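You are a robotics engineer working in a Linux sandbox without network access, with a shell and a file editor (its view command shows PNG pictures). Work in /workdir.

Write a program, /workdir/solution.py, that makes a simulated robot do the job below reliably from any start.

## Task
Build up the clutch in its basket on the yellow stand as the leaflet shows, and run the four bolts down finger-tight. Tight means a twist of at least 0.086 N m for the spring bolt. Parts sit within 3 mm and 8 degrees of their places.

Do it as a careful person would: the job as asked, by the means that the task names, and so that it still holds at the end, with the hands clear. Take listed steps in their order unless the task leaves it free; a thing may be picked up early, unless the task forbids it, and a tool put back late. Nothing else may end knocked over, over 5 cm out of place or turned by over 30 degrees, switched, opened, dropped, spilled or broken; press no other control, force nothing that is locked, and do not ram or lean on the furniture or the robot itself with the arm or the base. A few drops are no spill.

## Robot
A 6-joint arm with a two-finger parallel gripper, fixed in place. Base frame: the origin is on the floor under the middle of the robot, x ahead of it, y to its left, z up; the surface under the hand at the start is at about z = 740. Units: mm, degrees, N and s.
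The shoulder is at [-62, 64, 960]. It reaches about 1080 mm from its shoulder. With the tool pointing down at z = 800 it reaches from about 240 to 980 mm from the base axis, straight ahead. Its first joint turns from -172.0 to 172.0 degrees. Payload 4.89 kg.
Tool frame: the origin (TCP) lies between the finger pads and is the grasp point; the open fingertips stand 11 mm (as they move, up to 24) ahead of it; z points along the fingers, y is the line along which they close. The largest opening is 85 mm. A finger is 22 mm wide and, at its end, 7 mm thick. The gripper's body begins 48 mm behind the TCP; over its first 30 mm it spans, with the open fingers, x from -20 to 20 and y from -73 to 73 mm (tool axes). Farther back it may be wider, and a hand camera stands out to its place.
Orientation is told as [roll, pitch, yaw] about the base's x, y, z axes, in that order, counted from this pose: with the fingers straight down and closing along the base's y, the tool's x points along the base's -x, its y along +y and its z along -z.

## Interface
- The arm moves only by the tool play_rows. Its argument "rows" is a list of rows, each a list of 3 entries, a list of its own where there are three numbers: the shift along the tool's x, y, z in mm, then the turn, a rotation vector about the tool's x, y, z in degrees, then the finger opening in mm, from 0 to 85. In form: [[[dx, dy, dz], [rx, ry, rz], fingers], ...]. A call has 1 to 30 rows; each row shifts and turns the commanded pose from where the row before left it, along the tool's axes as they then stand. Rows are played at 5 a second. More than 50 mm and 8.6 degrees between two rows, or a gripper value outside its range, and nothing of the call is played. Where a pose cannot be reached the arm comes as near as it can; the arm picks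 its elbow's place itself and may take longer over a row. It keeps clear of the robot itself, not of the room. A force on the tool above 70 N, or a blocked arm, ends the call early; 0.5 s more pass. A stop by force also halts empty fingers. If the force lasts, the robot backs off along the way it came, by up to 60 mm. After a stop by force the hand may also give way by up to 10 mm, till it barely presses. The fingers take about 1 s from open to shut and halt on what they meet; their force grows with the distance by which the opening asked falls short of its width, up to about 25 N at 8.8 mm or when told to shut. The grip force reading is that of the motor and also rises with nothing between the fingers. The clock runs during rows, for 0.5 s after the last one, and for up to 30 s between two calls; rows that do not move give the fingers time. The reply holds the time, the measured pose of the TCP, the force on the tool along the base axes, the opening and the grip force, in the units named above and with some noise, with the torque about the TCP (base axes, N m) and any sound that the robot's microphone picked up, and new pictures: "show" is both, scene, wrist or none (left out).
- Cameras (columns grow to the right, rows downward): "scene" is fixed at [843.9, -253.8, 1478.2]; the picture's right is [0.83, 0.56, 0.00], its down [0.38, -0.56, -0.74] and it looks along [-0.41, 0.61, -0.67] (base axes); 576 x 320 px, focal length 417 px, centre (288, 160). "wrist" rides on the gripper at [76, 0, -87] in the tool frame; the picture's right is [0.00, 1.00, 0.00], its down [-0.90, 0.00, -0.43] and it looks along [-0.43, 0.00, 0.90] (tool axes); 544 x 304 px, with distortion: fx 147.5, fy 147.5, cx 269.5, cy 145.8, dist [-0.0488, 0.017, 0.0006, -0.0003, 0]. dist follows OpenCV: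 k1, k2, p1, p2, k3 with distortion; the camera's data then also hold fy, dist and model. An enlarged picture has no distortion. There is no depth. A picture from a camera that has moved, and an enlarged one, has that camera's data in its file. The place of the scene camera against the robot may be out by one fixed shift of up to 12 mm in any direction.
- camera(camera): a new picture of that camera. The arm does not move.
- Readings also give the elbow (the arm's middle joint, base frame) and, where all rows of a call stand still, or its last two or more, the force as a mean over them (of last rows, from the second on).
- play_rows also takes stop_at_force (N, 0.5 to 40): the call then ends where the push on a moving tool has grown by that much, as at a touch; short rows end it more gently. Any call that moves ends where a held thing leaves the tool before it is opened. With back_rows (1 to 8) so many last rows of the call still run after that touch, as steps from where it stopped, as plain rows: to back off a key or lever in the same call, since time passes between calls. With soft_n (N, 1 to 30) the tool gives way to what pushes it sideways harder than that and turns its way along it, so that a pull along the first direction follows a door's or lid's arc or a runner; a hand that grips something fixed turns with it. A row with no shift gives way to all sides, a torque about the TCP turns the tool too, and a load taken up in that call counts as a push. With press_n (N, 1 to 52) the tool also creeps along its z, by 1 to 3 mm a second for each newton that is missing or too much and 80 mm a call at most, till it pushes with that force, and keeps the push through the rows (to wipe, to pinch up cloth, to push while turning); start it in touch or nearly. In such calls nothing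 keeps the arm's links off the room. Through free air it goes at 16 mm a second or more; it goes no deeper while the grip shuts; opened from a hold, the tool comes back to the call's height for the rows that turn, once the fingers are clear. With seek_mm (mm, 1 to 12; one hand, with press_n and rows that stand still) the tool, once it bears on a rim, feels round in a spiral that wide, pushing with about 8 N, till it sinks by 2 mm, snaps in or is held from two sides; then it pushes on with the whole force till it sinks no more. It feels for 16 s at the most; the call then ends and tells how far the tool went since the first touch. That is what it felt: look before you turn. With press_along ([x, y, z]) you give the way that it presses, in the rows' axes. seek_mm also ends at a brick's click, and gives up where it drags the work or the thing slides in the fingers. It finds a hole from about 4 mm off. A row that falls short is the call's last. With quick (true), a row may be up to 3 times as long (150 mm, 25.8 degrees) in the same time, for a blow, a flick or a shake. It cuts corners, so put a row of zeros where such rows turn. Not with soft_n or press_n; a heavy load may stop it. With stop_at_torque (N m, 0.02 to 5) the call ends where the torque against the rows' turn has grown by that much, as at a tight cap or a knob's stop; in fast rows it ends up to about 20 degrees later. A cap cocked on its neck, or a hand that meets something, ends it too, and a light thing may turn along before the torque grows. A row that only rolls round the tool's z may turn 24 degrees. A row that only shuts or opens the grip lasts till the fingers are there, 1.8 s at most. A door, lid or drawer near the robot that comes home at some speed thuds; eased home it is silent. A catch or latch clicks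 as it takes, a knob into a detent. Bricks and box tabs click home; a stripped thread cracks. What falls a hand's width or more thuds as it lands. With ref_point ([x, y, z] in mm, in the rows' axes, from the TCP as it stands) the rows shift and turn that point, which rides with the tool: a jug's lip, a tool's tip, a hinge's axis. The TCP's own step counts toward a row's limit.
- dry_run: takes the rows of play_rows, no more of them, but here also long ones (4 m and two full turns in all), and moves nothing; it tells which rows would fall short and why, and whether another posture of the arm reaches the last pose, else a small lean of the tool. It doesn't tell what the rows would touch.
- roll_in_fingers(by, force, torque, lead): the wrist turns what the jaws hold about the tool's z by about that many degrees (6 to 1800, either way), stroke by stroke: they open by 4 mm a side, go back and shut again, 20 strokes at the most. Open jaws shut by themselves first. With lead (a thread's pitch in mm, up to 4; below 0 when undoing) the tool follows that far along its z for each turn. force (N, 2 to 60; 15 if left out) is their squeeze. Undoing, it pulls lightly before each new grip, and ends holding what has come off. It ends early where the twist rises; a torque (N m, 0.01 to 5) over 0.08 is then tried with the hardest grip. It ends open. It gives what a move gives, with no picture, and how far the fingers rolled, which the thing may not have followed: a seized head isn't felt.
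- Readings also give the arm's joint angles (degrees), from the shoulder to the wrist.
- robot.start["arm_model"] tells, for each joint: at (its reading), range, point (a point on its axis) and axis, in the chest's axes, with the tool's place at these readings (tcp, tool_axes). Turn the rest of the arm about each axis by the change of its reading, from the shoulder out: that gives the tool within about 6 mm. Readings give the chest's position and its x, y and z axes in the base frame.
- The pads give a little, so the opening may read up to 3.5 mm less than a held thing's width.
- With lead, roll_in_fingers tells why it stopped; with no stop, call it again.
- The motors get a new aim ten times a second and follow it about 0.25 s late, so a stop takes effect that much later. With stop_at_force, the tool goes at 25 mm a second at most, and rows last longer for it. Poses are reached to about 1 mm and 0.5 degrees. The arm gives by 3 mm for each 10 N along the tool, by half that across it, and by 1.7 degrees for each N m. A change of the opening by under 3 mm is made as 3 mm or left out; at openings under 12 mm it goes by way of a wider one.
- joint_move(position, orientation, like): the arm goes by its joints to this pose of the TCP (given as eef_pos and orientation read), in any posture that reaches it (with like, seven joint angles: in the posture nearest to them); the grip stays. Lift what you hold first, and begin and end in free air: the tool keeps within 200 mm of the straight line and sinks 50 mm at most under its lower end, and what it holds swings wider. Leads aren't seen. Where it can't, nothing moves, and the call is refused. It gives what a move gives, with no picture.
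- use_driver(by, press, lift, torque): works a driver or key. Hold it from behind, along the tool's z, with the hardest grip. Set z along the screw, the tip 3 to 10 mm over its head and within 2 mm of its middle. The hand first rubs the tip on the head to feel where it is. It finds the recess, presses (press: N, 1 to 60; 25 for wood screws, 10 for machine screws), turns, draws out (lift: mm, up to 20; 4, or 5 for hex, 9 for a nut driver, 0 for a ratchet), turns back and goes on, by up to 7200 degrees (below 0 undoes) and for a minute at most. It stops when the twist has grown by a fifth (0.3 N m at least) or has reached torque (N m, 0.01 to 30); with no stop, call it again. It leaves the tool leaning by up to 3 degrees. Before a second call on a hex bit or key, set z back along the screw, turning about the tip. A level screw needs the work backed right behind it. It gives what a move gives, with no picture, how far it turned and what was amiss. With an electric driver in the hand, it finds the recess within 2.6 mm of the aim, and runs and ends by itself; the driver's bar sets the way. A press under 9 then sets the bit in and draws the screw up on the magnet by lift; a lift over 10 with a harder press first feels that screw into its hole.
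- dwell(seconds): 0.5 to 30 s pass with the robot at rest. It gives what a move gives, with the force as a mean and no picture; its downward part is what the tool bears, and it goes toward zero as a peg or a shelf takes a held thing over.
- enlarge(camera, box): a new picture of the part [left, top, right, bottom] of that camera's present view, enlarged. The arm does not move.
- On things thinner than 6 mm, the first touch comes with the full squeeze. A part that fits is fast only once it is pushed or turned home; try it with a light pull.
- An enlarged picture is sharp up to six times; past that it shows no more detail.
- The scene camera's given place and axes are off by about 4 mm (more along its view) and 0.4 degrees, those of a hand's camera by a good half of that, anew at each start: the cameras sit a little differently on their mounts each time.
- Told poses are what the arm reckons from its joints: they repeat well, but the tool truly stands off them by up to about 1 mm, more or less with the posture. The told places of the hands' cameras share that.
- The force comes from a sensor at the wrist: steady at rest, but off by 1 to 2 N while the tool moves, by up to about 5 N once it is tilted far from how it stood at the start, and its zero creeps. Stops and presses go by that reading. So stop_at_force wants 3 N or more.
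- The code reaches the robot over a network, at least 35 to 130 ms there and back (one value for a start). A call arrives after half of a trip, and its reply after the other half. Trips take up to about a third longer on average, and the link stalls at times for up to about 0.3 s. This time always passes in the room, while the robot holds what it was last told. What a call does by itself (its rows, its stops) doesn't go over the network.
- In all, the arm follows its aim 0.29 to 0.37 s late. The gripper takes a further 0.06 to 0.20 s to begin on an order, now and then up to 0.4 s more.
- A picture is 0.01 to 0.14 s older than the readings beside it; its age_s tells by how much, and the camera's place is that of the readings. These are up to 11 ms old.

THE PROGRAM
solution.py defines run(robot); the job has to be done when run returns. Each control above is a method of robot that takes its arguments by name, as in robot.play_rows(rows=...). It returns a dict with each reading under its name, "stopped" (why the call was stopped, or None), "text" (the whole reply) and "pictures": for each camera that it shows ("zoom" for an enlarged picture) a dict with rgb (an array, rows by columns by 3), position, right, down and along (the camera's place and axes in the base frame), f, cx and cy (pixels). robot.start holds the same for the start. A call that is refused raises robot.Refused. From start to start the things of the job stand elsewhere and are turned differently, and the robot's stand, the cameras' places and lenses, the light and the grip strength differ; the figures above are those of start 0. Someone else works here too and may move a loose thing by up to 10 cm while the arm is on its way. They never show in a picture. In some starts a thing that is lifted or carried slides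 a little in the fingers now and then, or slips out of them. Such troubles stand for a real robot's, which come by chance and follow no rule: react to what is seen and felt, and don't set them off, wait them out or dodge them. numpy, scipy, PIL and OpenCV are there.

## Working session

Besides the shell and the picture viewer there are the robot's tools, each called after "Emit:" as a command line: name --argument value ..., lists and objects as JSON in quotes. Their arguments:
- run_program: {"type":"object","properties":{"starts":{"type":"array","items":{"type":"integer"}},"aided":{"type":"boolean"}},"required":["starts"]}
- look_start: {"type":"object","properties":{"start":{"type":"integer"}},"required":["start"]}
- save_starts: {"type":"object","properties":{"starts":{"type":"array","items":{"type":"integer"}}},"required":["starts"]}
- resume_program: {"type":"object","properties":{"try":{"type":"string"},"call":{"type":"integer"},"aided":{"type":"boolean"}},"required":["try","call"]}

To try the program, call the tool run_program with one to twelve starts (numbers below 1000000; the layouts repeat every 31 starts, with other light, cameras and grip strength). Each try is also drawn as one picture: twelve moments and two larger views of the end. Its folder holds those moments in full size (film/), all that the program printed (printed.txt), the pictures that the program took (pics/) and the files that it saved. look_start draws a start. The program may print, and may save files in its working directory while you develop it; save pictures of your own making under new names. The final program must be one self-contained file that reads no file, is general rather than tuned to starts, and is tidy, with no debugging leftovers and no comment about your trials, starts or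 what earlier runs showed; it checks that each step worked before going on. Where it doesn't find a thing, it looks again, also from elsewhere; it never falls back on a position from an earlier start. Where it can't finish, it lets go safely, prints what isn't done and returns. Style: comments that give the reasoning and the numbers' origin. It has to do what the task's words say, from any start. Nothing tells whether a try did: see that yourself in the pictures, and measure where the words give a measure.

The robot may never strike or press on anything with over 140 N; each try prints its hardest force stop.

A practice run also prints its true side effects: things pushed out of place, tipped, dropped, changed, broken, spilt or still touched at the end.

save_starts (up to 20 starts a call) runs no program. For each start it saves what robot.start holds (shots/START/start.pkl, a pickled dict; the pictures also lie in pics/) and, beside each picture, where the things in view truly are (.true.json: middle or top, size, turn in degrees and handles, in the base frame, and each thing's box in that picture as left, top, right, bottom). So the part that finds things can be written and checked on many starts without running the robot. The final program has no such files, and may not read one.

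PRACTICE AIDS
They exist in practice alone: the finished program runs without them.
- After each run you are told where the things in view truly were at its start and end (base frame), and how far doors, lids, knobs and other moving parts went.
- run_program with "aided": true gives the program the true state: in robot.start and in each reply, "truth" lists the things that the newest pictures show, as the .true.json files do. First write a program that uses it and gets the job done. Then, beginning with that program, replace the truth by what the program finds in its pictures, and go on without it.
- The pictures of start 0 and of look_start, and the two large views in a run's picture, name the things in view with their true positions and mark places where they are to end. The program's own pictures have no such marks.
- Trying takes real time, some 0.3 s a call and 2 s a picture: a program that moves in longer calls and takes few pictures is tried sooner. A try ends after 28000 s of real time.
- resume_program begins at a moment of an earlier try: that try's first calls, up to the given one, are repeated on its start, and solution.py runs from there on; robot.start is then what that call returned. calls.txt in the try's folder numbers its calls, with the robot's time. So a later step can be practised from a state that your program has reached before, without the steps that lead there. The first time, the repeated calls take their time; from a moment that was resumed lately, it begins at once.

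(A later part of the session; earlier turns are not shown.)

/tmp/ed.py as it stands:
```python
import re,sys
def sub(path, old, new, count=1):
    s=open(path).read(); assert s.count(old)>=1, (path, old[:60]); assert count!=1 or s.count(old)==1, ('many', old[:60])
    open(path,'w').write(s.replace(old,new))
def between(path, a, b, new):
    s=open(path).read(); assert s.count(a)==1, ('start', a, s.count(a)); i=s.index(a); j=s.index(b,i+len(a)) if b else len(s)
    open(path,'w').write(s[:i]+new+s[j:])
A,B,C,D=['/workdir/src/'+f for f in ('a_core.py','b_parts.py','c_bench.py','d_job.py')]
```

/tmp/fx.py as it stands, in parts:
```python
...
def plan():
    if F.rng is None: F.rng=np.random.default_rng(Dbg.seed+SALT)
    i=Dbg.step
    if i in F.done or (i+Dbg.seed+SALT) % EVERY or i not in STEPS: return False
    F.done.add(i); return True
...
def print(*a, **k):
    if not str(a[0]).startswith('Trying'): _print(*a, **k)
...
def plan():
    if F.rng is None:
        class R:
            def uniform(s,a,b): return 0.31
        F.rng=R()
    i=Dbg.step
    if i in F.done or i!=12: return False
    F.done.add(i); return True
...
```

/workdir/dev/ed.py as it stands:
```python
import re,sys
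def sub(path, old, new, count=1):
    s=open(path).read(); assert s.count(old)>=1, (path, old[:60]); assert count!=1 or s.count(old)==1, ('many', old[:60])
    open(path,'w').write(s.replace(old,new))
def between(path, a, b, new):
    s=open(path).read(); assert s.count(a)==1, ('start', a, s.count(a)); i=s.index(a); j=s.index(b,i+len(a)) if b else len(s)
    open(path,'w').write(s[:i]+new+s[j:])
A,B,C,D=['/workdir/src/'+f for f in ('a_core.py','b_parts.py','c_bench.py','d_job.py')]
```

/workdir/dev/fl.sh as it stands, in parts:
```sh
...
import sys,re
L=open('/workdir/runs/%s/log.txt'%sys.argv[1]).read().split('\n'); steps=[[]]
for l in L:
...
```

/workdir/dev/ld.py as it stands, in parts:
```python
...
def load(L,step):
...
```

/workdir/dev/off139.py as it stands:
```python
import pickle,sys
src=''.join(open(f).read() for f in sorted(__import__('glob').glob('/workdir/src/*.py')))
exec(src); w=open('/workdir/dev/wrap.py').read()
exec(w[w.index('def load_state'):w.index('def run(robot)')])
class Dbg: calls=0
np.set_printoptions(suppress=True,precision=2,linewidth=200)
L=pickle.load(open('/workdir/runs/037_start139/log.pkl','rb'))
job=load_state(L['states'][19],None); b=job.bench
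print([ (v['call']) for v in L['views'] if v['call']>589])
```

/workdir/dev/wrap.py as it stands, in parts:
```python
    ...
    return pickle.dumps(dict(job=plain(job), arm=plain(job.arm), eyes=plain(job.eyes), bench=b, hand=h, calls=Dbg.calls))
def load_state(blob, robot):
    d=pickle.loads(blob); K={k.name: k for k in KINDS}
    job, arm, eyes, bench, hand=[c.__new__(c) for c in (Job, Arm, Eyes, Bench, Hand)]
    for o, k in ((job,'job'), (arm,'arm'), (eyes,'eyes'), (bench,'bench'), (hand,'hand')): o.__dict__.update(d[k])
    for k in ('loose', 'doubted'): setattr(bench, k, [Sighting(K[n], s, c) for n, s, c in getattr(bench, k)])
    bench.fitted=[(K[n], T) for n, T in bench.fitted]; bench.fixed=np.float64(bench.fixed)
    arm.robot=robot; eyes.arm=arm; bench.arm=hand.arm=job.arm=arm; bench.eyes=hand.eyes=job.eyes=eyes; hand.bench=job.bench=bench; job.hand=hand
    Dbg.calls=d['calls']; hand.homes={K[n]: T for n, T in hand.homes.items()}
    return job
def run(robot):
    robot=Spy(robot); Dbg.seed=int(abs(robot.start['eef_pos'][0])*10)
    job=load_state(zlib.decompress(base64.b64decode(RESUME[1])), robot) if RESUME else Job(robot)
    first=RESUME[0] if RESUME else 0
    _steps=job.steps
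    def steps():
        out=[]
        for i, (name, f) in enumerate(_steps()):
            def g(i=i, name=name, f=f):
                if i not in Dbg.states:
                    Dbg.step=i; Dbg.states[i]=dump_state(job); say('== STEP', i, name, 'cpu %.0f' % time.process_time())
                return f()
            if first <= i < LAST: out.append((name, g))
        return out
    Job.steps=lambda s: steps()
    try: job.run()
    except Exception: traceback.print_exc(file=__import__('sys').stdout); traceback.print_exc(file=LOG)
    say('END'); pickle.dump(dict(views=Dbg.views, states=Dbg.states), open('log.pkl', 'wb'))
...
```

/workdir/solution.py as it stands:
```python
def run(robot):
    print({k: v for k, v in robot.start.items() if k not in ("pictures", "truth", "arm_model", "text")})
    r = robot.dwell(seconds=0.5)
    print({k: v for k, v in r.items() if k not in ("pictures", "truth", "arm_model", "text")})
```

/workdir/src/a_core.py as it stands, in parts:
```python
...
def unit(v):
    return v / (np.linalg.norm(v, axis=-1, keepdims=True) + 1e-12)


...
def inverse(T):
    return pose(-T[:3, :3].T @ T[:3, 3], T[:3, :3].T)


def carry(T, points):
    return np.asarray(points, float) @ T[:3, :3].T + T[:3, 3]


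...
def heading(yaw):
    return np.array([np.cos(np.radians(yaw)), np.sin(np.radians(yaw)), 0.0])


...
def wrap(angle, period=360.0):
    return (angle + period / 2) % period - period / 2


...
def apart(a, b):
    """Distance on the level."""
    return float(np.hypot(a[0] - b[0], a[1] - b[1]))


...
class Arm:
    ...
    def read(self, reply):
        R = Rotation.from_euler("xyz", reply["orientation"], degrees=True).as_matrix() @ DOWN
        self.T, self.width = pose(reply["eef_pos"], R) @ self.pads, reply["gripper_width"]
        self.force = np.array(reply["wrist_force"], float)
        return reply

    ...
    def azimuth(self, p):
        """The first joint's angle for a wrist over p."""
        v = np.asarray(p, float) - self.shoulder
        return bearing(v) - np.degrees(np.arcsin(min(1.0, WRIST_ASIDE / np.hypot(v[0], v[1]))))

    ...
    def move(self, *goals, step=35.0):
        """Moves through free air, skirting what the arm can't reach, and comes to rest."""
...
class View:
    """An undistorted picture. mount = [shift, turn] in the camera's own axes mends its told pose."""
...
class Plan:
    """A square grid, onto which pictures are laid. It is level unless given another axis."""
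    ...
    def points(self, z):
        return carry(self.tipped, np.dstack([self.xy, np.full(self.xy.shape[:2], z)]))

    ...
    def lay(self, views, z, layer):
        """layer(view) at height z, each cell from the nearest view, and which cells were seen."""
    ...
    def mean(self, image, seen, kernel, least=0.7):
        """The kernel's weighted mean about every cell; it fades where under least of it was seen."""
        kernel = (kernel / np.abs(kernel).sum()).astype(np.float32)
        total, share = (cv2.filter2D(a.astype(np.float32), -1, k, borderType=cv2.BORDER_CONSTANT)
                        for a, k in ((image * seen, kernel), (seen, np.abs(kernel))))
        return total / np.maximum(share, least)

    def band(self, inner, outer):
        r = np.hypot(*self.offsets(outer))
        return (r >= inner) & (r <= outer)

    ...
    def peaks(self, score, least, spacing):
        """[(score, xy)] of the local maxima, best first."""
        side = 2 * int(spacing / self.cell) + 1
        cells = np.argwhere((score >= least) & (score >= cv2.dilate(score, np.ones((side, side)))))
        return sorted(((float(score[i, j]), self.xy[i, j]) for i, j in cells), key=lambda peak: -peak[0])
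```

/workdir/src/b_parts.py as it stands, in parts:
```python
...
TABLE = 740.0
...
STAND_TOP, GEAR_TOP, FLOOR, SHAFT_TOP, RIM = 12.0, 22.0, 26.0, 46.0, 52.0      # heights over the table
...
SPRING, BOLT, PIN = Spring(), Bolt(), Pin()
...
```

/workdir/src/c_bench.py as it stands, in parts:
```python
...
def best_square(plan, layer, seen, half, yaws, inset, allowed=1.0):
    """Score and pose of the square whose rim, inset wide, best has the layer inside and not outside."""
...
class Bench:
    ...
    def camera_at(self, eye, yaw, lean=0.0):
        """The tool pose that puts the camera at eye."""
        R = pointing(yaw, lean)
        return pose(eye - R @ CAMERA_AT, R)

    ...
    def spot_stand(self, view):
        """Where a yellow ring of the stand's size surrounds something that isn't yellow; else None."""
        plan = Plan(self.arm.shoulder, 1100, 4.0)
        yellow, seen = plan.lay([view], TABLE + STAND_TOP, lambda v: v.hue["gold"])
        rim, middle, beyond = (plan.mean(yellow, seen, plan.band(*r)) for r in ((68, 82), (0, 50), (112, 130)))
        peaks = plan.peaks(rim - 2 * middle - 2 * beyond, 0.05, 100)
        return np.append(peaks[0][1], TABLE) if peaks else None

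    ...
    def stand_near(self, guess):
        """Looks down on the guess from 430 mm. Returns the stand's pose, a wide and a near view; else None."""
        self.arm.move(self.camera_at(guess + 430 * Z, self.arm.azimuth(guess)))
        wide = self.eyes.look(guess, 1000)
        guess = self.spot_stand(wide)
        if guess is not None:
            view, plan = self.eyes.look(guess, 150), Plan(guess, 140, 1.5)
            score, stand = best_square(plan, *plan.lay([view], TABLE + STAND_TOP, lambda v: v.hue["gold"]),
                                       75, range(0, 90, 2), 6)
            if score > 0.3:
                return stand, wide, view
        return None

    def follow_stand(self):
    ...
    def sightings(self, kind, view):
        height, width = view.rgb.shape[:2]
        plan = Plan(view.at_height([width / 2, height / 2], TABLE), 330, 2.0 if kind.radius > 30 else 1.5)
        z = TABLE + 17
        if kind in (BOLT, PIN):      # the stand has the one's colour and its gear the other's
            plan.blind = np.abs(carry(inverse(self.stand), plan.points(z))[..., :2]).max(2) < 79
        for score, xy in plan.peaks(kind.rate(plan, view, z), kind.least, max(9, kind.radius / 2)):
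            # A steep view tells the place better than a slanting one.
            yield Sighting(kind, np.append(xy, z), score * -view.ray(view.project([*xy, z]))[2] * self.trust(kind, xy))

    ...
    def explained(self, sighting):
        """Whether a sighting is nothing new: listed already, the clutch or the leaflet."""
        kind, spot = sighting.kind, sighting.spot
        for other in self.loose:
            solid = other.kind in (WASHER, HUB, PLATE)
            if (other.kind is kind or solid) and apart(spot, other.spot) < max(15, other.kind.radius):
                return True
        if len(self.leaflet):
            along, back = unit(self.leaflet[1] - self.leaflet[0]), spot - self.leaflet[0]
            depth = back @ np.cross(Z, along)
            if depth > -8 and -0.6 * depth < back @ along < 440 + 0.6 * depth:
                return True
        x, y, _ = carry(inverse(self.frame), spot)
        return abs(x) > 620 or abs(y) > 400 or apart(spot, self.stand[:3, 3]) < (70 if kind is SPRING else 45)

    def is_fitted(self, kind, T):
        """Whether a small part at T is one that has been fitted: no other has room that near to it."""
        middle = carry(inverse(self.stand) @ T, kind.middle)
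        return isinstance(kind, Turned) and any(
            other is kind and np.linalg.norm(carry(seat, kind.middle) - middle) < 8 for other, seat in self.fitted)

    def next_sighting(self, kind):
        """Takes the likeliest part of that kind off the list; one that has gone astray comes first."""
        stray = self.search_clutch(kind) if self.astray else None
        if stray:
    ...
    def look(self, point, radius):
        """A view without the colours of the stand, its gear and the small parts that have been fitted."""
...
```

Emit:
resume_program --try "036_start139" --call 94 --aided true

```text
start 139: the program ran to its end; ended at 180 s after 1 calls; force stops 1, the hardest at 70 N; side effects: none; picture: runs/038_start139/film.png
truly, at the start (base frame, mm): clutch basket middle [379.0, 412.0, 766.0], turned 2.0 degrees; thrust washer middle [94.0, 385.0, 758.0], turned 3.0 degrees; clutch hub middle [200.0, 304.0, 772.0], turned -111.0 degrees; friction plate middle [23.0, 306.0, 758.0], turned 3.0 degrees; steel plate middle [707.0, 315.0, 758.0], turned 0.0 degrees; friction plate middle [15.0, 456.0, 758.0], turned 3.0 degrees; steel plate middle [707.0, 465.0, 758.0], turned 0.0 degrees; friction plate middle [165.0, 464.0, 758.0], turned 3.0 degrees; pressure plate middle [557.0, 465.0, 760.0], turned 0.0 degrees; lifter pin middle [786.0, 444.0, 751.0], turned -105.0 degrees; clutch spring middle [613.0, 384.0, 761.0], turned -32.0 degrees; clutch spring middle [503.0, 250.0, 761.0], turned -173.0 degrees; clutch spring middle [493.0, 294.0, 761.0], turned 57.0 degrees; clutch spring middle [556.0, 283.0, 761.0], turned -49.0 degrees; spring bolt middle [605.0, 315.0, 764.0], turned 0.0 degrees; spring bolt middle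 [749.0, 237.0, 751.0], turned -90.0 degrees
truly, at the end (base frame, mm): clutch basket middle [379.0, 412.0, 766.0], turned 2.0 degrees; thrust washer middle [379.0, 412.0, 767.0], turned -144.0 degrees; clutch hub middle [200.0, 304.0, 772.0], turned -111.0 degrees; friction plate middle [23.0, 306.0, 758.0], turned 3.0 degrees; steel plate middle [707.0, 315.0, 758.0], turned 0.0 degrees; friction plate middle [15.0, 456.0, 758.0], turned 3.0 degrees; steel plate middle [707.0, 465.0, 758.0], turned 0.0 degrees; friction plate middle [165.0, 464.0, 758.0], turned 3.0 degrees; pressure plate middle [557.0, 465.0, 760.0], turned 0.0 degrees; lifter pin middle [786.0, 444.0, 751.0], turned -105.0 degrees; clutch spring middle [613.0, 384.0, 761.0], turned -32.0 degrees; clutch spring middle [503.0, 250.0, 761.0], turned -173.0 degrees; clutch spring middle [493.0, 294.0, 761.0], turned 57.0 degrees; clutch spring middle [556.0, 283.0, 761.0], turned -49.0 degrees; spring bolt middle [605.0, 315.0, 764.0], turned 0.0 degrees; spring bolt middle [749.0, 237.0, 751.0], turned -90.0 degrees
{'stopped': None, 'time': 178.7, 'eef_pos': [411.4, 406.8, 870.3], 'orientation': [0.0, 0.1, -7.7], 'wrist_force': [-0.4, 0.3, 0.7], 'mean force': [-0.09, 0.44, 0.15], 'wrist_torque': [-0.03, -0.05, 0.01], 'gripper_width': 85.1, 'grasp_force': 0.1, 'joint angles': [34.7, 16.8, 0.0, 113.7, 130.4, 89.9, 42.4], 'elbow': [157.0, 75.9, 1367.0], "joints allow a turn about the tool's z of": [130.0, -210.0], 'chest position': [-0.1, 0.0, 959.9], 'chest axes': [[1.0, 0.0, 0.0], [0.0, 1.0, 0.0], [0.0, 0.0, 1.0]], 'stops so far': '1, the hardest at 70 N'}
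{'stopped': None, 'time': 179.8, 'eef_pos': [411.4, 406.8, 870.3], 'orientation': [0.0, 0.1, -7.7], 'wrist_force': [-0.4, 0.3, 0.5], 'mean force': [-0.22, 0.31, 0.36], 'wrist_torque': [-0.04, -0.04, 0.01], 'gripper_width': 85.1, 'grasp_force': 0.0, 'joint angles': [34.7, 16.8, 0.0, 113.7, 130.4, 89.9, 42.4], 'elbow': [157.0, 75.9, 1367.0], 'chest position': [-0.1, 0.0, 959.9], 'chest axes': [[1.0, 0.0, 0.0], [0.0, 1.0, 0.0], [0.0, 0.0, 1.0]], 'stops so far': '1, the hardest at 70 N'}
```

Emit:
resume_program --try "036_start139" --call 84 --aided true

```text
start 139: the program ran to its end; ended at 158 s after 1 calls; force stops 1, the hardest at 70 N; side effects: cl washer is still touched; picture: runs/039_start139/film.png
truly, at the start (base frame, mm): clutch basket middle [379.0, 412.0, 766.0], turned 2.0 degrees; thrust washer middle [94.0, 385.0, 758.0], turned 3.0 degrees; clutch hub middle [200.0, 304.0, 772.0], turned -111.0 degrees; friction plate middle [23.0, 306.0, 758.0], turned 3.0 degrees; steel plate middle [707.0, 315.0, 758.0], turned 0.0 degrees; friction plate middle [15.0, 456.0, 758.0], turned 3.0 degrees; steel plate middle [707.0, 465.0, 758.0], turned 0.0 degrees; friction plate middle [165.0, 464.0, 758.0], turned 3.0 degrees; pressure plate middle [557.0, 465.0, 760.0], turned 0.0 degrees; lifter pin middle [786.0, 444.0, 751.0], turned -105.0 degrees; clutch spring middle [613.0, 384.0, 761.0], turned -32.0 degrees; clutch spring middle [503.0, 250.0, 761.0], turned -173.0 degrees; clutch spring middle [493.0, 294.0, 761.0], turned 57.0 degrees; clutch spring middle [556.0, 283.0, 761.0], turned -49.0 degrees; spring bolt middle [605.0, 315.0, 764.0], turned 0.0 degrees; spring bolt middle [749.0, 237.0, 751.0], turned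 -90.0 degrees
truly, at the end (base frame, mm): clutch basket middle [379.0, 412.0, 766.0], turned 2.0 degrees; thrust washer middle [376.0, 444.0, 767.0], turned -98.0 degrees; clutch hub middle [200.0, 304.0, 772.0], turned -111.0 degrees; friction plate middle [23.0, 306.0, 758.0], turned 3.0 degrees; steel plate middle [707.0, 315.0, 758.0], turned 0.0 degrees; friction plate middle [15.0, 456.0, 758.0], turned 3.0 degrees; steel plate middle [707.0, 465.0, 758.0], turned 0.0 degrees; friction plate middle [165.0, 464.0, 758.0], turned 3.0 degrees; pressure plate middle [557.0, 465.0, 760.0], turned 0.0 degrees; lifter pin middle [786.0, 444.0, 751.0], turned -105.0 degrees; clutch spring middle [613.0, 384.0, 761.0], turned -32.0 degrees; clutch spring middle [503.0, 250.0, 761.0], turned -173.0 degrees; clutch spring middle [493.0, 294.0, 761.0], turned 57.0 degrees; clutch spring middle [556.0, 283.0, 761.0], turned -49.0 degrees; spring bolt middle [605.0, 315.0, 764.0], turned 0.0 degrees; spring bolt middle [749.0, 237.0, 751.0], turned -90.0 degrees
{'stopped': 'stopped in row 1: the force on the tool passed its limit at 70 N (the readings are from after the stop); the commanded pose is now the measured one', 'time': 156.8, 'eef_pos': [376.5, 435.3, 789.0], 'orientation': [-0.1, 0.0, 92.4], 'wrist_force': [-0.5, 0.6, 0.8], 'mean force': [-0.36, -0.28, 4.57], 'wrist_torque': [-0.06, -0.09, -0.01], 'gripper_width': 37.3, 'grasp_force': 17.7, 'joint angles': [39.6, 25.7, 0.0, 117.1, 142.8, 90.1, -52.8], 'elbow': [197.0, 122.9, 1343.0], "joints allow a turn about the tool's z of": [220.0, -120.0], 'chest position': [-0.1, 0.0, 959.9], 'chest axes': [[1.0, 0.0, 0.0], [0.0, 1.0, 0.0], [0.0, 0.0, 1.0]], 'stops so far': '1, the hardest at 70 N', 'stopped in row 1':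 'the force on the tool passed its limit at 70 N (the readings are from after the stop); the commanded pose is now the measured one'}
{'stopped': None, 'time': 157.9, 'eef_pos': [376.6, 435.1, 789.0], 'orientation': [-0.1, 0.0, 92.4], 'wrist_force': [-0.3, 0.6, 0.2], 'mean force': [-0.44, 0.75, 0.39], 'wrist_torque': [-0.08, -0.04, -0.01], 'gripper_width': 37.3, 'grasp_force': 17.3, 'joint angles': [39.6, 25.7, 0.0, 117.1, 142.8, 90.1, -52.8], 'elbow': [197.0, 122.9, 1343.0], 'chest position': [-0.1, 0.0, 959.9], 'chest axes': [[1.0, 0.0, 0.0], [0.0, 1.0, 0.0], [0.0, 0.0, 1.0]], 'stops so far': '1, the hardest at 70 N'}
```

```bash
cd /workdir && cp dev/final_v2.py solution.py && sed -n 1,135p src/b_parts.py && grep -n "class Washer" -A28 src/b_parts.py && grep -n "def tip_reach" -A22 src/a_core.py && grep -n "    def feel" -A48 src/a_core.py
```

```text
# ---------------------------------------------------------------- the parts
# All sizes were measured in enlarged pictures. A part's frame has its origin in the middle
# of its underside and z along its axis; the stand's and the boards' origins lie on the table.

TABLE = 740.0
BOARD_HALF, BOARD_TOP = 150.0, 9.0
STAND_TOP, GEAR_TOP, FLOOR, SHAFT_TOP, RIM = 12.0, 22.0, 26.0, 46.0, 52.0      # heights over the table
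POST_CIRCLE, POST_TOP, DRUM_TOP = 26.0, 47.0, 21.0                             # the hub's measures

PLAY = 2.5       # how far off its seat a seated part may seem to be; one that has caught stands 6 mm high or more

POSTS = [POST_CIRCLE * heading(yaw) for yaw in range(45, 360, 90)]

BOARD_EDGES = repeated(4, line([BOARD_HALF, -145, BOARD_TOP], [BOARD_HALF, 145, BOARD_TOP], 40))
STAND_EDGES = repeated(4, line([74.6, -70, STAND_TOP], [74.6, 70, STAND_TOP], 20))
SHAFT_EDGES = repeated(4, line([5.45, -4, SHAFT_TOP], [5.45, 4, SHAFT_TOP], 8))
POST_EDGES = repeated(4, *[arc(r, POST_TOP, 16, (POST_CIRCLE, 0)) for r in (3.15, 4.5)], first=45)
BOSS_EDGES = np.vstack([arc(10.2, 22, 24), arc(5.4, 22, 16)])


def shell(profile, centre=(0, 0), spacing=2.0):
    """Points on the surface that a profile [(radius, z), ...] sweeps about the vertical."""
    stations = [line([r0, 0, z0], [r1, 0, z1], int(np.hypot(r1 - r0, z1 - z0) / spacing))[:, [0, 2]]
                for (r0, z0), (r1, z1) in zip(profile, profile[1:])]
    return np.vstack([arc(r, z, int(2 * np.pi * r / spacing) + 1, centre)[:, :3]
                      for r, z in np.vstack([profile] + stations)])


def sheet(corner, a, b, spacing=2.0):
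    """Points on the parallelogram that the vectors a and b span from corner."""
    s, t = np.meshgrid(*[np.linspace(0, 1, int(np.linalg.norm(v) / spacing) + 2) for v in (a, b)])
    return corner + np.outer(s, a) + np.outer(t, b)


class Grip:
    """A way to hold a part. H is the part's pose in the tool frame, width its width between
    the pads and opening the one to come down with. Only a hold for_seat serves to fit the part."""

    def __init__(self, kind, part, tool, width, opening, merit=0.0, for_seat=True, rough=False):
        self.kind, self.part, self.tool, self.H = kind, part, tool, inverse(tool) @ part
        self.width, self.opening, self.merit, self.for_seat, self.rough = width, opening, merit, for_seat, rough
        self.beyond = 0.0      # how much deeper the fingers may go, to find the top that the part lies on
        self.shut = 0.0        # the opening asked for to hold it


def pinches(kind, T):
    """Holds on whatever of a small part sticks out, good enough to carry it to a better place as it lies.
    The pads have to cover a widest place, with its two sides facing each other, or it would squirt out."""
    grips, middle = [], carry(T, kind.middle)
    for yaw, lean in product(range(0, 360, 15), (0, -30, 30, -45, 42, -58)):
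        R = pointing(yaw, lean)
        body = (carry(T, kind.body) - middle) @ R
        for aside, depth in product((0, -5, 5, -9, 9, -13, 13, -17, 17), (5, 3, 1.5, -2, -5, -7.5)):
            within = np.minimum(11 - np.abs(body[:, 0] - aside), depth - body[:, 2])
            held = body[within > 1.2]
            width = np.ptp(held[:, 1]) if len(held) else 0
            if width > 5 and np.ptp(body[within > -0.8, 1]) < width + 0.6:
                left, right = (held[side > side.max() - 0.3].mean(0) for side in (-held[:, 1], held[:, 1]))
                skew = np.hypot(*(right - left)[[0, 2]]) / width
                if skew < 0.5:
                    tool = pose(middle + R @ [aside, (left[1] + right[1]) / 2, depth - tip_reach(width)], R)
                    merit = 0.3 * depth - 0.2 * abs(aside) - 3 * skew - 0.01 * abs(lean)
                    grips.append(Grip(kind, T, tool, width, width + 6, merit, for_seat=False, rough=True))
    return grips


class Disc:
    """A large round part. It is spotted by its circles and colours and placed by its edges."""
    window = 85.0            # how much of the surroundings a close look shows
    period = 45.0            # it looks the same after a turn by this
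    least, count = 0.4, 1    # the lowest score worth a close look (a clear view gives about 1); how many there are
    steepest = 57            # leaning on the basket
    sure = 0.55              # the share of its edges that tells it (0.7 and up) from clutter (up to 0.5)
    rests, rolls, leans = (), (0,), [by * Y for by in (0, 6, -6, 12, -12)]
    sink = 0.0               # how much deeper the fingertips go for each degree of lean along the pads

    @property
    def middle(self):
        return self.face * Z

    def rate(self, plan, view, z, zones=None):
        """zones: (colour, inner and outer radius, its share that counts nothing, and fully)."""
        rgb, seen = plan.lay([view], z, lambda v: v.smooth)
        score = np.maximum(plan.circles(rgb, seen, self.circles), 0)
        for hue, inner, outer, low, high in self.zones[:zones]:
            score *= ramp(plan.mean(plan.warp(view, z, view.hue[hue]), seen, plan.band(inner, outer)), low, high)
        return score

    def refit(self, views, T, spread, reaches=(3.0, 1.5, 0.8, 0.5)):
        return fit(views, self.edges, T, spread, reaches)

    def snap(self, views, T, spread):
        return self.refit(views, T, spread, (2.0, 1.0, 0.5))

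    def rough_grips(self, T):
        return []

    def from_above(self, T, tips, yaw, width, merit=0.0):
        """Holds along the part's axis, with the shut fingertips about the part's point tips.
        At the limits of the arm's reach the hand has to lean a little."""
        return [Grip(self, T, T @ pose(tips - self.sink * abs(lean[1]) * Z, pointing(yaw) @ spin(lean))
                     @ pose(-tip_reach(width) * Z), width, width + 10, merit - 0.6 * np.linalg.norm(lean))
                for lean in self.leans]

    def thin_grips(self, T, point, yaw, width):
        """On its rails or pedestal the fingertips reach well below a thin part. If it has come
        to lie on a bare top, they go down till they touch that, and squeeze lightly: the full
        squeeze makes it jump out from between the very tips."""
        grips = self.from_above(T, point + 0.6 * Z, yaw, width, -4.0)
        for grip in grips:
            grip.beyond, grip.shut = 2.5, width - 3.5
        return grips + [grip for depth in (2, 1) for grip in self.from_above(T, point - depth * Z, yaw, width, depth)]

    def locate(self, views, near, ground, within=28.0):
        """Pose and share. It is sought lying level first and, failing that, tilted."""
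        found = self.search(views, near, within, [Z], self.radius / 40, np.arange(-16, 17, 4.0))
        if found[1] < 0.7:
            axes = [axis for axis in directions(8) if angle_between(axis, Z) < self.steepest]
            found = best([found, self.search(views, near, within, axes, self.radius / 22, np.arange(-24, 25, 6.0))])
        return found

    def search(self, views, near, within, axes, cell, heights):
        """The views agree on its circles only in their true plane. The likeliest planes are
        fitted to the edges that run all round; then the turn is tried in small steps."""
        guesses = []
        for axis in axes:
            plan = Plan(near, self.radius + within, cell, axis)
            for z in heights + near[2]:
                score = sum(self.rate(plan, view, z, zones=1) for view in views)
                guesses += [(plan.tipped @ pose([*xy, z - self.face]), s) for s, xy in plan.peaks(score, 0.1, 10)[:1]]
        fits = [fit(views, self.rims, T, [3, 3, 4, 5, 5, 0.01], (4, 2, 1)) for T in distinct(guesses, 14)]
        tries = [self.refit(views, T @ level((0, 0, 0), yaw), [1, 1, 1, 1, 1, 4], (2, 1))
                 for T in distinct(fits, 3) for yaw in np.arange(0, self.period, 3.0)]
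140:class Washer(Disc):
141-    name, radius, height, face = "thrust washer", 19.0, 2.0, 2.0
142-    window, period, steepest = 45.0, 1.0, 81
143-    circles, zones = (11.3, 18.95), [("wood", 13, 17, 0.9, 0.5), ("red", 0, 17, 0.2, 0.05)]
144-    rims = edges = np.vstack([arc(18.95, 2), arc(11.3, 2, 36)])
145-    body = shell([(11.3, 2), (19, 2), (19, 0)], spacing=1.2)
146-
147-    def grips(self, T):
148-        """Across its rim. Between the basket's wall and the shaft that takes a narrow opening, off the middle."""
149-        grips = []
150-        for yaw in range(0, 360, 15):
151-            grips += self.thin_grips(T @ level((0, 0, 0), yaw), 0 * Z, 90, 38.0)
152-            for aside in (-7, 7):
153-                for grip in self.thin_grips(T @ level((0, 0, 0), yaw), aside * Y, 90, 38.0):
154-                    grip.opening, grip.merit = 43.0, grip.merit - 9
155-                    grips.append(grip)
156-        return grips
157-
158-    def rough_grips(self, T):
159-        return pinches(self, T) if tilt_of(T) > 25 else []
160-
161-
162-class Hub(Disc):
163-    name, radius, height, face = "hub", 52.0, POST_TOP, 4.0
164-    period, rolls = 90.0, (0, -2, 2, -4, 4)      # a fit can catch on the wrong ones of the posts' circles
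165-    circles, zones = (52.0,), [("grey", 43, 50, 0.3, 0.7), ("grey", 0, 36, 0.4, 0.7)]
166-    rims = np.vstack([arc(52, 4, 64), arc(34.9, DRUM_TOP, 48)])
167-    edges = np.vstack([rims, POST_EDGES])
168-    body = np.vstack([shell([(0, 4), (52, 4)], spacing=4), shell([(35, DRUM_TOP), (42, DRUM_TOP)], spacing=3)]
110:def tip_reach(opening):
111-    """How far the fingertips stand ahead of the TCP. They ride on 57 mm links, which
112-    gives the stated 11 mm when open and 24 mm when shut."""
113-    return 24.3 - 57.15 + np.sqrt(57.15 ** 2 - (opening / 2 - 5.2) ** 2)
114-
115-
116-class Trouble(Exception):
117-    """A step did not work out; whoever catches it looks again and retries."""
118-
119-
120-class Arm:
121-    """T is the tool's measured pose, aim the commanded one, from which rows count. Both are
122-    taken midway between the pads, which stand at pads in the told tool frame."""
123-
124-    def __init__(self, robot):
125-        self.robot, self.pads = robot, np.eye(4)
126-        self.shoulder = np.add(robot.start["chest position"], robot.start["arm_model"]["point"][0])
127-        self.read(robot.start)
128-        self.aim, self.opening = self.T, min(85.0, self.width)
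129-
130-    def read(self, reply):
131-        R = Rotation.from_euler("xyz", reply["orientation"], degrees=True).as_matrix() @ DOWN
132-        self.T, self.width = pose(reply["eef_pos"], R) @ self.pads, reply["gripper_width"]
245:    def feel(self, by, gently=0.0, force=4.0):
246-        """Moves by that vector unless it touches something; tells whether it did. It goes at 17 mm/s,
247-        but at 5 mm/s over the last millimetres that are to be done gently, where a touch is expected."""
248-        length = np.linalg.norm(by)
249-        left = np.r_[np.arange(length, gently, -3.4), np.arange(min(gently, length), 0, -1.0), 0][1:]
250-        return bool(self.play([shifted(self.aim, unit(by) * (length - d)) for d in left], stop_at_force=force))
251-
252-    def seek(self, width):
253-        """Presses down lightly and feels round in a spiral that wide, till what is held sinks in."""
254-        self.play([], rest=2, press_n=8, seek_mm=width, press_along=(-self.T[2, :3]).tolist())
255-        self.aim = self.T
256-
257-    def fingers(self, opening):
258-        self.opening = float(np.clip(opening, 0, 85))
259-        self.play([])
260-        return self.width
261-
262-
263-# ---------------------------------------------------------------- cameras
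264-
265-CAMERA_AT = np.array([76.0, 0.0, -87.0])      # the hand camera in the tool frame
266-CAMERA_AXES = np.array([[0, 1, 0], [-0.9029, 0, -0.4299], [-0.4299, 0, 0.9029]])
267-
268-
269-def camera_pose(picture):
270-    u, _, vt = np.linalg.svd(np.array([picture["right"], picture["down"], picture["along"]]).T)
271-    return pose(picture["position"], u @ vt)
272-
273-
274-def ramp(x, low, high):
275-    return np.clip((x - low) / (high - low), 0, 1)
276-
277-
278-def materials(rgb, white):
279-    """How much each pixel looks like each material, from 0 to 1.
280-
281-    Shade leaves a = log(G/R) and b = log(B/G) alone. Against the basket's grey floor
282-    (a, b) is about: wood (-0.16, -0.27), table (0.22, 0.14), pressure plate (0.33, 0.39),
283-    friction lining (-0.39, -0.29), stand (-0.17, -0.8), bolts (-0.25, -1.1), springs (-1.2, 0).
284-    The ramps lie halfway between these.
285-    """
286-    logs = np.log((rgb + 3) / white)
287-    a, b = logs[..., 1] - logs[..., 0], logs[..., 2] - logs[..., 1]
288-    red = ramp(-a, 0.55, 0.85)
289-    glare = 0.3 * ramp(rgb[..., 1], 205, 250)      # clipping turns a highlight on brass pale
290-    sheen = 0.7 * np.clip(a + 0.1, 0, 0.2)         # brass that mirrors the table turns olive
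291-    gold = ramp(glare + sheen - b, 0.5, 0.72) * (1 - red)
292-    grey = ramp(np.hypot(a - 0.01, 0.6 * (b - 0.06)), 0.16, 0.1)
293-    light = rgb.mean(2) / np.percentile(rgb.mean(2), 75)
```

```bash
cd /workdir && cat >> dev/off139.py <<'E'
def mk(v):
    pic=dict(rgb=cv2.imdecode(v['png'],1),f=v['f'],cx=v['centre'][0],cy=v['centre'][1],position=v['told'][:3,3],right=v['told'][:3,0],down=v['told'][:3,1],along=v['told'][:3,2])
    return View(pic,job.eyes.mount,job.eyes.white,v['hand'],v['opening'])
V={v['call']:mk(v) for v in L['views'] if v['call']>589}
along=unit(b.leaflet[1]-b.leaflet[0]); dep=lambda p:(p-b.leaflet[0])@np.cross(Z,along)
print('true depth',dep(np.array([249,565,747.])), 'foot',b.leaflet[0],along)
for c in (620,621,623,624,626,627,629,630,646,647,649,650,652,653,655,656,678,679,681,682,684,685,687,688):
    for s in b.sightings(PIN,V[c]):
        if dep(s.spot)<45: print(c,s.spot.round(),'%.2f'%s.score,'depth %.1f'%dep(s.spot),b.explained(s), 'PIN' if apart(s.spot,[249,565,0])<20 else '')
for c in (609,667):
    wide=V[c]; plan=Plan(job.arm.shoulder,1100,4.0)
    yellow,seen=plan.lay([wide],TABLE+STAND_TOP,lambda v:v.hue['gold'])
    rim,middle,beyond=(plan.mean(yellow,seen,plan.band(*r)) for r in ((68,82),(0,50),(112,130)))
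    print(c,plan.peaks(rim-2*middle-2*beyond,0.0,100)[:4])
    i,j=np.unravel_index(np.linalg.norm(plan.xy-b.stand[:2,3],axis=2).argmin(),rim.shape); print(rim[i,j],middle[i,j],beyond[i,j])
E
python3 dev/off139.py; grep -n "class Plan" -A62 src/a_core.py
```

```text
[594, 596, 598, 600, 602, 604, 609, 610, 614, 616, 618, 620, 621, 623, 624, 626, 627, 629, 630, 632, 634, 636, 640, 642, 644, 646, 647, 649, 650, 652, 653, 655, 656, 658, 660, 662, 667, 668, 672, 674, 676, 678, 679, 681, 682, 684, 685, 687, 688, 690, 692, 694]
true depth -3.732764989952035 foot [123.5  561.05 740.  ] [1.   0.06 0.  ]
620 [918. 563. 757.] 0.28 depth -47.0 False 
620 [918. 318. 757.] 0.35 depth -291.0 False 
620 [918. 506. 757.] 0.28 depth -103.9 False 
620 [918. 468. 757.] 0.29 depth -141.3 False 
620 [918. 522. 757.] 0.27 depth -87.4 False 
620 [918. 377. 757.] 0.32 depth -232.6 False 
620 [918. 410. 757.] 0.31 depth -199.7 False 
620 [918. 434. 757.] 0.30 depth -175.7 False 
620 [918. 350. 757.] 0.33 depth -259.6 False 
620 [918. 543. 757.] 0.25 depth -66.4 False 
621 [918. 328. 757.] 0.36 depth -281.2 False 
621 [918. 517. 757.] 0.28 depth -92.5 False 
621 [918. 597. 757.] 0.25 depth -13.2 False 
621 [916. 387. 757.] 0.33 depth -222.7 False 
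621 [918. 645. 757.] 0.22 depth 34.7 False 
621 [918. 472. 757.] 0.28 depth -137.4 False 
621 [918. 547. 757.] 0.25 depth -62.6 False 
621 [918. 433. 757.] 0.29 depth -176.4 False 
621 [918. 366. 757.] 0.31 depth -243.7 False 
624 [485. 600. 757.] 0.26 depth 16.4 True 
626 [402. 492. 757.] 0.24 depth -86.0 False 
627 [407. 493. 757.] 0.41 depth -85.4 False 
627 [374. 491. 757.] 0.35 depth -84.8 False 
627 [558. 311. 757.] 0.29 depth -275.8 False 
627 [510. 313. 757.] 0.27 depth -271.3 False 
627 [255. 550. 757.] 0.24 depth -19.2 False PIN
630 [228. 575. 757.] 0.43 depth 7.3 True 
630 [183. 599. 757.] 0.35 depth 34.0 True 
630 [132. 584. 757.] 0.37 depth 22.1 True 
630 [207. 605. 757.] 0.25 depth 38.5 True 
646 [914. 336. 757.] 0.34 depth -273.3 False 
646 [912. 393. 757.] 0.34 depth -216.3 False 
646 [912. 471. 757.] 0.31 depth -138.5 False 
646 [911. 588. 757.] 0.28 depth -21.6 False 
646 [914. 432. 757.] 0.31 depth -177.5 False 
646 [912. 511. 757.] 0.29 depth -98.1 False 
646 [912. 555. 757.] 0.25 depth -54.7 False 
647 [914. 601. 757.] 0.30 depth -8.2 False 
647 [914. 382. 757.] 0.34 depth -226.8 False 
647 [914. 351. 757.] 0.33 depth -258.3 False 
647 [914. 517. 757.] 0.31 depth -92.1 False 
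647 [914. 639. 757.] 0.27 depth 29.2 False 
647 [914. 327. 757.] 0.32 depth -282.2 False 
647 [914. 439. 757.] 0.32 depth -169.9 False 
647 [914. 480. 757.] 0.31 depth -129.5 False 
647 [912. 558. 757.] 0.26 depth -51.6 False 
650 [556. 312. 757.] 0.37 depth -274.6 False 
650 [510. 312. 757.] 0.31 depth -271.8 False 
650 [559. 257. 757.] 0.29 depth -330.2 False 
653 [253. 556. 757.] 0.28 depth -12.8 False PIN
653 [163. 606. 757.] 0.26 depth 42.1 True 
655 [126. 567. 757.] 0.43 depth 5.8 True 
655 [-135.  503.  757.] 0.44 depth -42.6 False 
656 [128. 576. 757.] 0.44 depth 14.4 True 
656 [-136.  504.  757.] 0.32 depth -41.3 False 
656 [-115.  526.  757.] 0.28 depth -20.2 False 
678 [247. 565. 757.] 0.27 depth -4.0 True PIN
679 [179. 598. 757.] 0.31 depth 33.0 True 
679 [204. 607. 757.] 0.28 depth 40.5 True 
682 [257. 553. 757.] 0.30 depth -16.7 False PIN
682 [559. 313. 757.] 0.30 depth -274.7 False 
685 [490. 604. 757.] 0.31 depth 20.6 True 
687 [918. 526. 757.] 0.36 depth -83.2 False 
687 [918. 391. 757.] 0.35 depth -218.0 False 
687 [918. 430. 757.] 0.33 depth -179.1 False 
687 [918. 454. 757.] 0.31 depth -155.1 False 
687 [918. 363. 757.] 0.33 depth -246.4 False 
687 [918. 336. 757.] 0.33 depth -273.4 False 
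687 [918. 495. 757.] 0.28 depth -114.7 False 
687 [918. 316. 757.] 0.32 depth -292.8 False 
688 [918. 506. 757.] 0.33 depth -103.5 False 
688 [918. 434. 757.] 0.36 depth -175.4 False 
688 [918. 470. 757.] 0.34 depth -139.5 False 
688 [918. 325. 757.] 0.38 depth -284.7 False 
688 [918. 547. 757.] 0.31 depth -63.1 False 
688 [1078.  589.  757.] 0.24 depth -31.0 True 
688 [918. 616. 757.] 0.26 depth 5.8 False 
688 [918. 359. 757.] 0.35 depth -250.3 False 
688 [919. 652. 757.] 0.24 depth 41.6 False 
688 [918. 388. 757.] 0.34 depth -221.8 False 
609 [(0.09505625814199448, array([135.9, 860. ])), (0.09144118428230286, array([279.9, 296. ])), (0.07556655257940292, array([-88.1, 832. ])), (0.07195636630058289, array([379.9, 404. ]))]
0.16614941 0.06486777 3.579855e-18
667 [(0.09440628439188004, array([279.9, 296. ])), (0.09316281974315643, array([135.9, 860. ])), (0.07347582280635834, array([-88.1, 832. ])), (0.03879547119140625, array([1123.9,    4. ]))]
0.15990923 0.06365691 2.9442706e-18
526:class Plan:
527-    """A square grid, onto which pictures are laid. It is level unless given another axis."""
528-
529-    def __init__(self, centre, half, cell, axis=Z):
530-        ticks = np.arange(-half, half + cell / 2, cell)
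531-        self.cell, self.xy = cell, np.dstack(np.meshgrid(ticks, ticks)) + centre[:2]
532-        self.tipped = pose(centre, swing(Z, axis)) @ pose(-centre)
533-        self.blind = np.zeros(self.xy.shape[:2], bool)      # cells to be taken as unseen
534-
535-    def points(self, z):
536-        return carry(self.tipped, np.dstack([self.xy, np.full(self.xy.shape[:2], z)]))
537-
538-    def offsets(self, radius):
539-        """The x and y of a kernel's cells."""
540-        ticks = np.arange(-int(radius / self.cell), int(radius / self.cell) + 1) * self.cell
541-        return np.meshgrid(ticks, ticks)
542-
543-    def warp(self, view, z, image, border=cv2.BORDER_REPLICATE):
544-        """An image of that view, laid on the grid at height z."""
545-        lens = np.array([[view.f, 0, view.centre[0]], [0, view.f, view.centre[1]], [0, 0, 1]])
546-        corner = carry(self.tipped, [*self.xy[0, 0], z])
547-        H = lens @ view.axes @ np.c_[self.cell * self.tipped[:3, :2], corner - view.eye]
548-        laid = cv2.warpPerspective(image, H, self.xy.shape[:2], None, cv2.INTER_LINEAR | cv2.WARP_INVERSE_MAP, border)
549-        cells = np.arange(len(laid))
550-        laid[np.add.outer(H[2, 1] * cells, H[2, 0] * cells) + H[2, 2] < 1] = 0      # behind the camera
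551-        return laid
552-
553-    def lay(self, views, z, layer):
554-        """layer(view) at height z, each cell from the nearest view, and which cells were seen."""
555-        laid, seen = zip(*[(self.warp(view, z, layer(view)), self.warp(view, z, view.clear, cv2.BORDER_CONSTANT) > 0.99)
556-                           for view in views])
557-        if len(views) > 1:
558-            nearest = np.argmin([np.where(s, np.linalg.norm(self.points(z) - view.eye, axis=2), np.inf)
559-                                 for view, s in zip(views, seen)], axis=0)
560-            laid = [np.choose(nearest, laid)]
561-        return laid[0], np.float32(np.any(seen, axis=0) & ~self.blind)
562-
563-    def mean(self, image, seen, kernel, least=0.7):
564-        """The kernel's weighted mean about every cell; it fades where under least of it was seen."""
565-        kernel = (kernel / np.abs(kernel).sum()).astype(np.float32)
566-        total, share = (cv2.filter2D(a.astype(np.float32), -1, k, borderType=cv2.BORDER_CONSTANT)
567-                        for a, k in ((image * seen, kernel), (seen, np.abs(kernel))))
568-        return total / np.maximum(share, least)
569-
570-    def band(self, inner, outer):
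571-        r = np.hypot(*self.offsets(outer))
572-        return (r >= inner) & (r <= outer)
573-
574-    def circles(self, rgb, seen, radii):
575-        """About every cell, how well the picture's edges run along circles of these radii (up to 1)."""
576-        logs = np.log(rgb + 10)
577-        gx, gy = (cv2.Sobel(logs, cv2.CV_32F, *order, scale=1 / 8) for order in ((1, 0), (0, 1)))
578-        cos, sin, size = (cv2.GaussianBlur(t.sum(2), (0, 0), 0.8)
579-                          for t in (gx ** 2 - gy ** 2, 2 * gx * gy, gx ** 2 + gy ** 2))
580-        size += 0.03 ** 2                                   # the wood's grain stays under 3 % a cell
581-        x, y = self.offsets(max(radii) + 2 * self.cell)
582-        ring = sum(np.exp(-((np.hypot(x, y) - r) / self.cell) ** 2) for r in radii)
583-        twice = 2 * np.arctan2(y, x)
584-        return np.pi / 4 * (self.mean(cos / size, seen, ring * np.cos(twice))
585-                            + self.mean(sin / size, seen, ring * np.sin(twice)))
586-
587-    def peaks(self, score, least, spacing):
588-        """[(score, xy)] of the local maxima, best first."""
```

```bash
cd /workdir && rm -rf dev/src_bak7 && cp -r src dev/src_bak7 && cat > dev/pinrate.py <<'E'
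import pickle,sys,glob,re
from multiprocessing import Pool
src=''.join(open(f).read() for f in sorted(glob.glob('/workdir/src/*.py')))
exec(src); w=open('/workdir/dev/wrap.py').read()
exec(w[w.index('def load_state'):w.index('def run(robot)')])
class Dbg: calls=0
cv2.setNumThreads(1)
def variant(alone,linew,d=20):
    def rate(self,plan,view,z):
        layer, seen = plan.lay([view], z, lambda v: v.hue[self.hue])
        spot=plan.mean(layer, seen, plan.band(0, 8))
        steps=[np.round(d/plan.cell*heading(y)[:2]).astype(int) for y in range(0,180,15)]
        line=np.max([np.minimum(np.roll(spot,s,(0,1)),np.roll(spot,-s,(0,1))) for s in steps],0)
        return spot-alone*plan.mean(layer, seen, plan.band(17, 26), least=0.2)-linew*line
    return rate
VAR=[(2,0),(2,.5),(2,1),(1.5,1),(1,1)]
def one(run):
    try: L=pickle.load(open(run+'/log.pkl','rb'))
    except Exception: return
    if 11 not in L['states'] or 19 not in L['states']: return
    txt=open(run+'/log.txt').read()
    m=re.findall(r'locate lifter pin.*TRUE \[([-\d.]+), ([-\d.]+)',txt)
    if not m: return
    P=np.array([float(m[0][0]),float(m[0][1]),0])
    if 10 not in L['states']: return
    c0=pickle.loads(L['states'][10])['calls']; c1=pickle.loads(L['states'][11])['calls']
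    job=load_state(L['states'][11],None); b=job.bench
    def mk(v):
        pic=dict(rgb=cv2.imdecode(v['png'],1),f=v['f'],cx=v['centre'][0],cy=v['centre'][1],position=v['told'][:3,3],right=v['told'][:3,0],down=v['told'][:3,1],along=v['told'][:3,2])
        return View(pic,job.eyes.mount,job.eyes.white,v['hand'],v['opening'])
    sets=[(P,c0,c1)]
    if '037' in run: sets+=[(np.array([249,565,0.]),a,a+12) for a in (618,644,676)]
    out=[]
    for P,c0,c1 in sets:
        V=[mk(v) for v in L['views'] if c0<v['call']<=c1][-8:]
        b.loose=[]; row=[]
        for v in VAR:
            Pin.rate=variant(*v); Pin.least=0.15
            S=[s for view in V for s in b.sightings(PIN,view) if not b.explained(s)]
            t=max([s.score for s in S if apart(s.spot,P)<22],default=0); f=max([s.score for s in S if apart(s.spot,P)>=22],default=0)
            row.append('%.2f/%.2f'%(t,f))
        out.append(run[14:]+' '+'  '.join(row))
    return '\n'.join(out)
if __name__=='__main__':
    runs=sorted(glob.glob('/workdir/runs/03[0-7]_*'))
    print(VAR)
    with Pool(4) as p:
        for r in p.imap(one,runs):
            if r: print(r,flush=True)
E
nproc; timeout 560 python3 dev/pinrate.py
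```

```text
2
[(2, 0), (2, 0.5), (2, 1), (1.5, 1), (1, 1)]
033_start22 0.68/0.42  0.68/0.42  0.68/0.42  0.68/0.42  0.68/0.42
033_start28 0.90/0.36  0.90/0.32  0.90/0.32  0.90/0.34  0.90/0.37
033_start29 0.85/0.32  0.85/0.32  0.85/0.32  0.85/0.33  0.85/0.36
033_start60 0.87/0.41  0.87/0.38  0.87/0.38  0.87/0.39  0.87/0.45
033_start65 0.89/0.49  0.89/0.48  0.89/0.46  0.89/0.51  0.89/0.56
035_start100 0.84/0.47  0.80/0.43  0.75/0.43  0.77/0.51  0.79/0.59
035_start101 0.87/0.66  0.87/0.66  0.87/0.66  0.88/0.68  0.89/0.70
035_start102 0.81/0.40  0.80/0.36  0.80/0.36  0.81/0.41  0.82/0.46
035_start103 0.83/0.35  0.82/0.29  0.81/0.29  0.82/0.32  0.84/0.36
035_start104 0.82/0.34  0.77/0.31  0.72/0.30  0.74/0.33  0.75/0.38
035_start105 0.80/0.55  0.79/0.55  0.78/0.55  0.80/0.63  0.82/0.70
035_start109 0.85/0.36  0.85/0.34  0.85/0.34  0.85/0.37  0.85/0.40
035_start110 0.87/0.40  0.87/0.37  0.87/0.37  0.89/0.45  0.91/0.54
035_start111 0.66/0.38  0.66/0.38  0.66/0.37  0.68/0.38  0.69/0.38
035_start115 0.80/0.39  0.80/0.35  0.80/0.35  0.80/0.35  0.80/0.40
037_start139 0.80/0.38  0.75/0.31  0.70/0.31  0.71/0.34  0.72/0.37
037_start139 0.24/0.41  0.20/0.33  0.17/0.32  0.28/0.34  0.40/0.39
037_start139 0.28/0.44  0.25/0.44  0.23/0.44  0.36/0.44  0.50/0.44
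037_start139 0.30/0.38  0.28/0.31  0.25/0.31  0.37/0.34  0.48/0.37
```

```bash
cd /workdir && python3 - <<'E'
exec(open('/workdir/dev/ed.py').read())
sub(C,'''        if kind in (BOLT, PIN):      # the stand has the one's colour and its gear the other's
            plan.blind = np.abs(carry(inverse(self.stand), plan.points(z))[..., :2]).max(2) < 79
''','''        if kind in (BOLT, PIN):      # the stand has the one's colour and its gear the other's, as drawn too
            plan.blind = np.abs(carry(inverse(self.stand), plan.points(z))[..., :2]).max(2) < 79
            plan.blind |= self.on_leaflet(plan.points(z))
''')
sub(C,'''        if len(self.leaflet):
            along, back = unit(self.leaflet[1] - self.leaflet[0]), spot - self.leaflet[0]
            depth = back @ np.cross(Z, along)
            if depth > -8 and -0.6 * depth < back @ along < 440 + 0.6 * depth:
                return True
        x, y, _ = carry(inverse(self.frame), spot)
        return abs(x) > 620 or abs(y) > 400 or apart(spot, self.stand[:3, 3]) < (70 if kind is SPRING else 45)
''','''        x, y, _ = carry(inverse(self.frame), spot)
        return (abs(x) > 620 or abs(y) > 400 or self.on_leaflet(spot)
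                or apart(spot, self.stand[:3, 3]) < (70 if kind is SPRING else 45))

    def on_leaflet(self, points):
        """Which places just over the table are hidden by the leaflet, seen from in front of it."""
        if not len(self.leaflet):
            return False
        along, back = unit(self.leaflet[1] - self.leaflet[0]), points - self.leaflet[0]
        depth = back @ np.cross(Z, along)
        return (depth > 0) & (np.abs(back @ along - 220) < 220 + 0.6 * depth)
''')
sub(C,'''        """Looks down on the guess from 430 mm. Returns the stand's pose, a wide and a near view; else None."""
        self.arm.move(self.camera_at(guess + 430 * Z, self.arm.azimuth(guess)))
        wide = self.eyes.look(guess, 1000)
        guess = self.spot_stand(wide)
        if guess is not None:
            view, plan = self.eyes.look(guess, 150), Plan(guess, 140, 1.5)
            score, stand = best_square(plan, *plan.lay([view], TABLE + STAND_TOP, lambda v: v.hue["gold"]),
                                       75, range(0, 90, 2), 6)
            if score > 0.3:
                return stand, wide, view
        return None
''','''        """Looks down on the guess from 430 mm. Returns the stand's pose, a wide and a near view; else None.
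        The guess itself is tried too, since brass bolts in the stand make it hard to spot."""
        self.arm.move(self.camera_at(guess + 430 * Z, self.arm.azimuth(guess)))
        wide, found = self.eyes.look(guess, 1000), []
        for spot in (self.spot_stand(wide), guess):
            if spot is not None and not (found and apart(found[0][1][:3, 3], spot) < 25):
                view, plan = self.eyes.look(spot, 150), Plan(spot, 140, 1.5)
                yellow, seen = plan.lay([view], TABLE + STAND_TOP, lambda v: v.hue["gold"])
                found.append((*best_square(plan, yellow, seen, 75, range(0, 90, 2), 6), view))
        score, stand, view = max(found, key=lambda t: t[0])
        return (stand, wide, view) if score > 0.3 else None
''')
E
sed -i 's/^VAR=.*/VAR=[(2,0),(2,1),(1.5,1)]/' dev/pinrate.py
python3 - <<'E'
s=open('/workdir/dev/pinrate.py').read()
s=s.replace("        out.append(run[14:]","""        al=unit(b.leaflet[1]-b.leaflet[0]); dep=lambda p:(p-b.leaflet[0])@np.cross(Z,al)
        for k in (SPRING,BOLT,PIN):
            S=[s for view in V for s in b.sightings(k,view) if not b.explained(s) and -14<dep(s.spot)<1 and -10<(s.spot-b.leaflet[0])@al<450]
            if S: s=max(S,key=lambda s:s.score); row.append('%s@foot %.2f d%.0f'%(k.name,s.score,dep(s.spot)))
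        out.append(run[14:]""")
open('/workdir/dev/pinrate.py','w').write(s)
E
timeout 560 python3 dev/pinrate.py
```

```text
[(2, 0), (2, 1), (1.5, 1)]
033_start22 0.68/0.42  0.68/0.42  0.68/0.42  lifter pin@foot 0.14 d-3
033_start28 0.90/0.36  0.90/0.32  0.90/0.34  lifter pin@foot 0.18 d-4
033_start29 0.85/0.32  0.85/0.32  0.85/0.33  lifter pin@foot 0.29 d-3
033_start60 0.87/0.41  0.87/0.38  0.87/0.39  lifter pin@foot 0.21 d-2
033_start65 0.89/0.49  0.89/0.46  0.89/0.51  lifter pin@foot 0.25 d-2
035_start100 0.84/0.47  0.75/0.43  0.77/0.51  lifter pin@foot 0.15 d-12
035_start101 0.87/0.66  0.87/0.66  0.88/0.68  lifter pin@foot 0.20 d-2
035_start102 0.81/0.40  0.80/0.36  0.81/0.41  lifter pin@foot 0.19 d-3
035_start103 0.83/0.35  0.81/0.29  0.82/0.32  lifter pin@foot 0.19 d-3
035_start104 0.82/0.34  0.72/0.30  0.74/0.33  lifter pin@foot 0.21 d-3
035_start105 0.80/0.55  0.78/0.55  0.80/0.63  lifter pin@foot 0.18 d-8
035_start109 0.85/0.36  0.85/0.34  0.85/0.37  lifter pin@foot 0.16 d-6
035_start110 0.87/0.40  0.87/0.37  0.89/0.45  lifter pin@foot 0.28 d-2
035_start111 0.66/0.38  0.66/0.37  0.68/0.38  lifter pin@foot 0.21 d-3
035_start115 0.80/0.39  0.80/0.35  0.80/0.35  lifter pin@foot 0.21 d-3
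037_start139 0.80/0.38  0.70/0.31  0.71/0.34  lifter pin@foot 0.21 d-2
037_start139 0.43/0.41  0.29/0.32  0.37/0.34  lifter pin@foot 0.22 d-2
037_start139 0.68/0.44  0.60/0.44  0.64/0.44  lifter pin@foot 0.64 d-13
037_start139 0.64/0.38  0.57/0.31  0.60/0.34  lifter pin@foot 0.60 d-9
```

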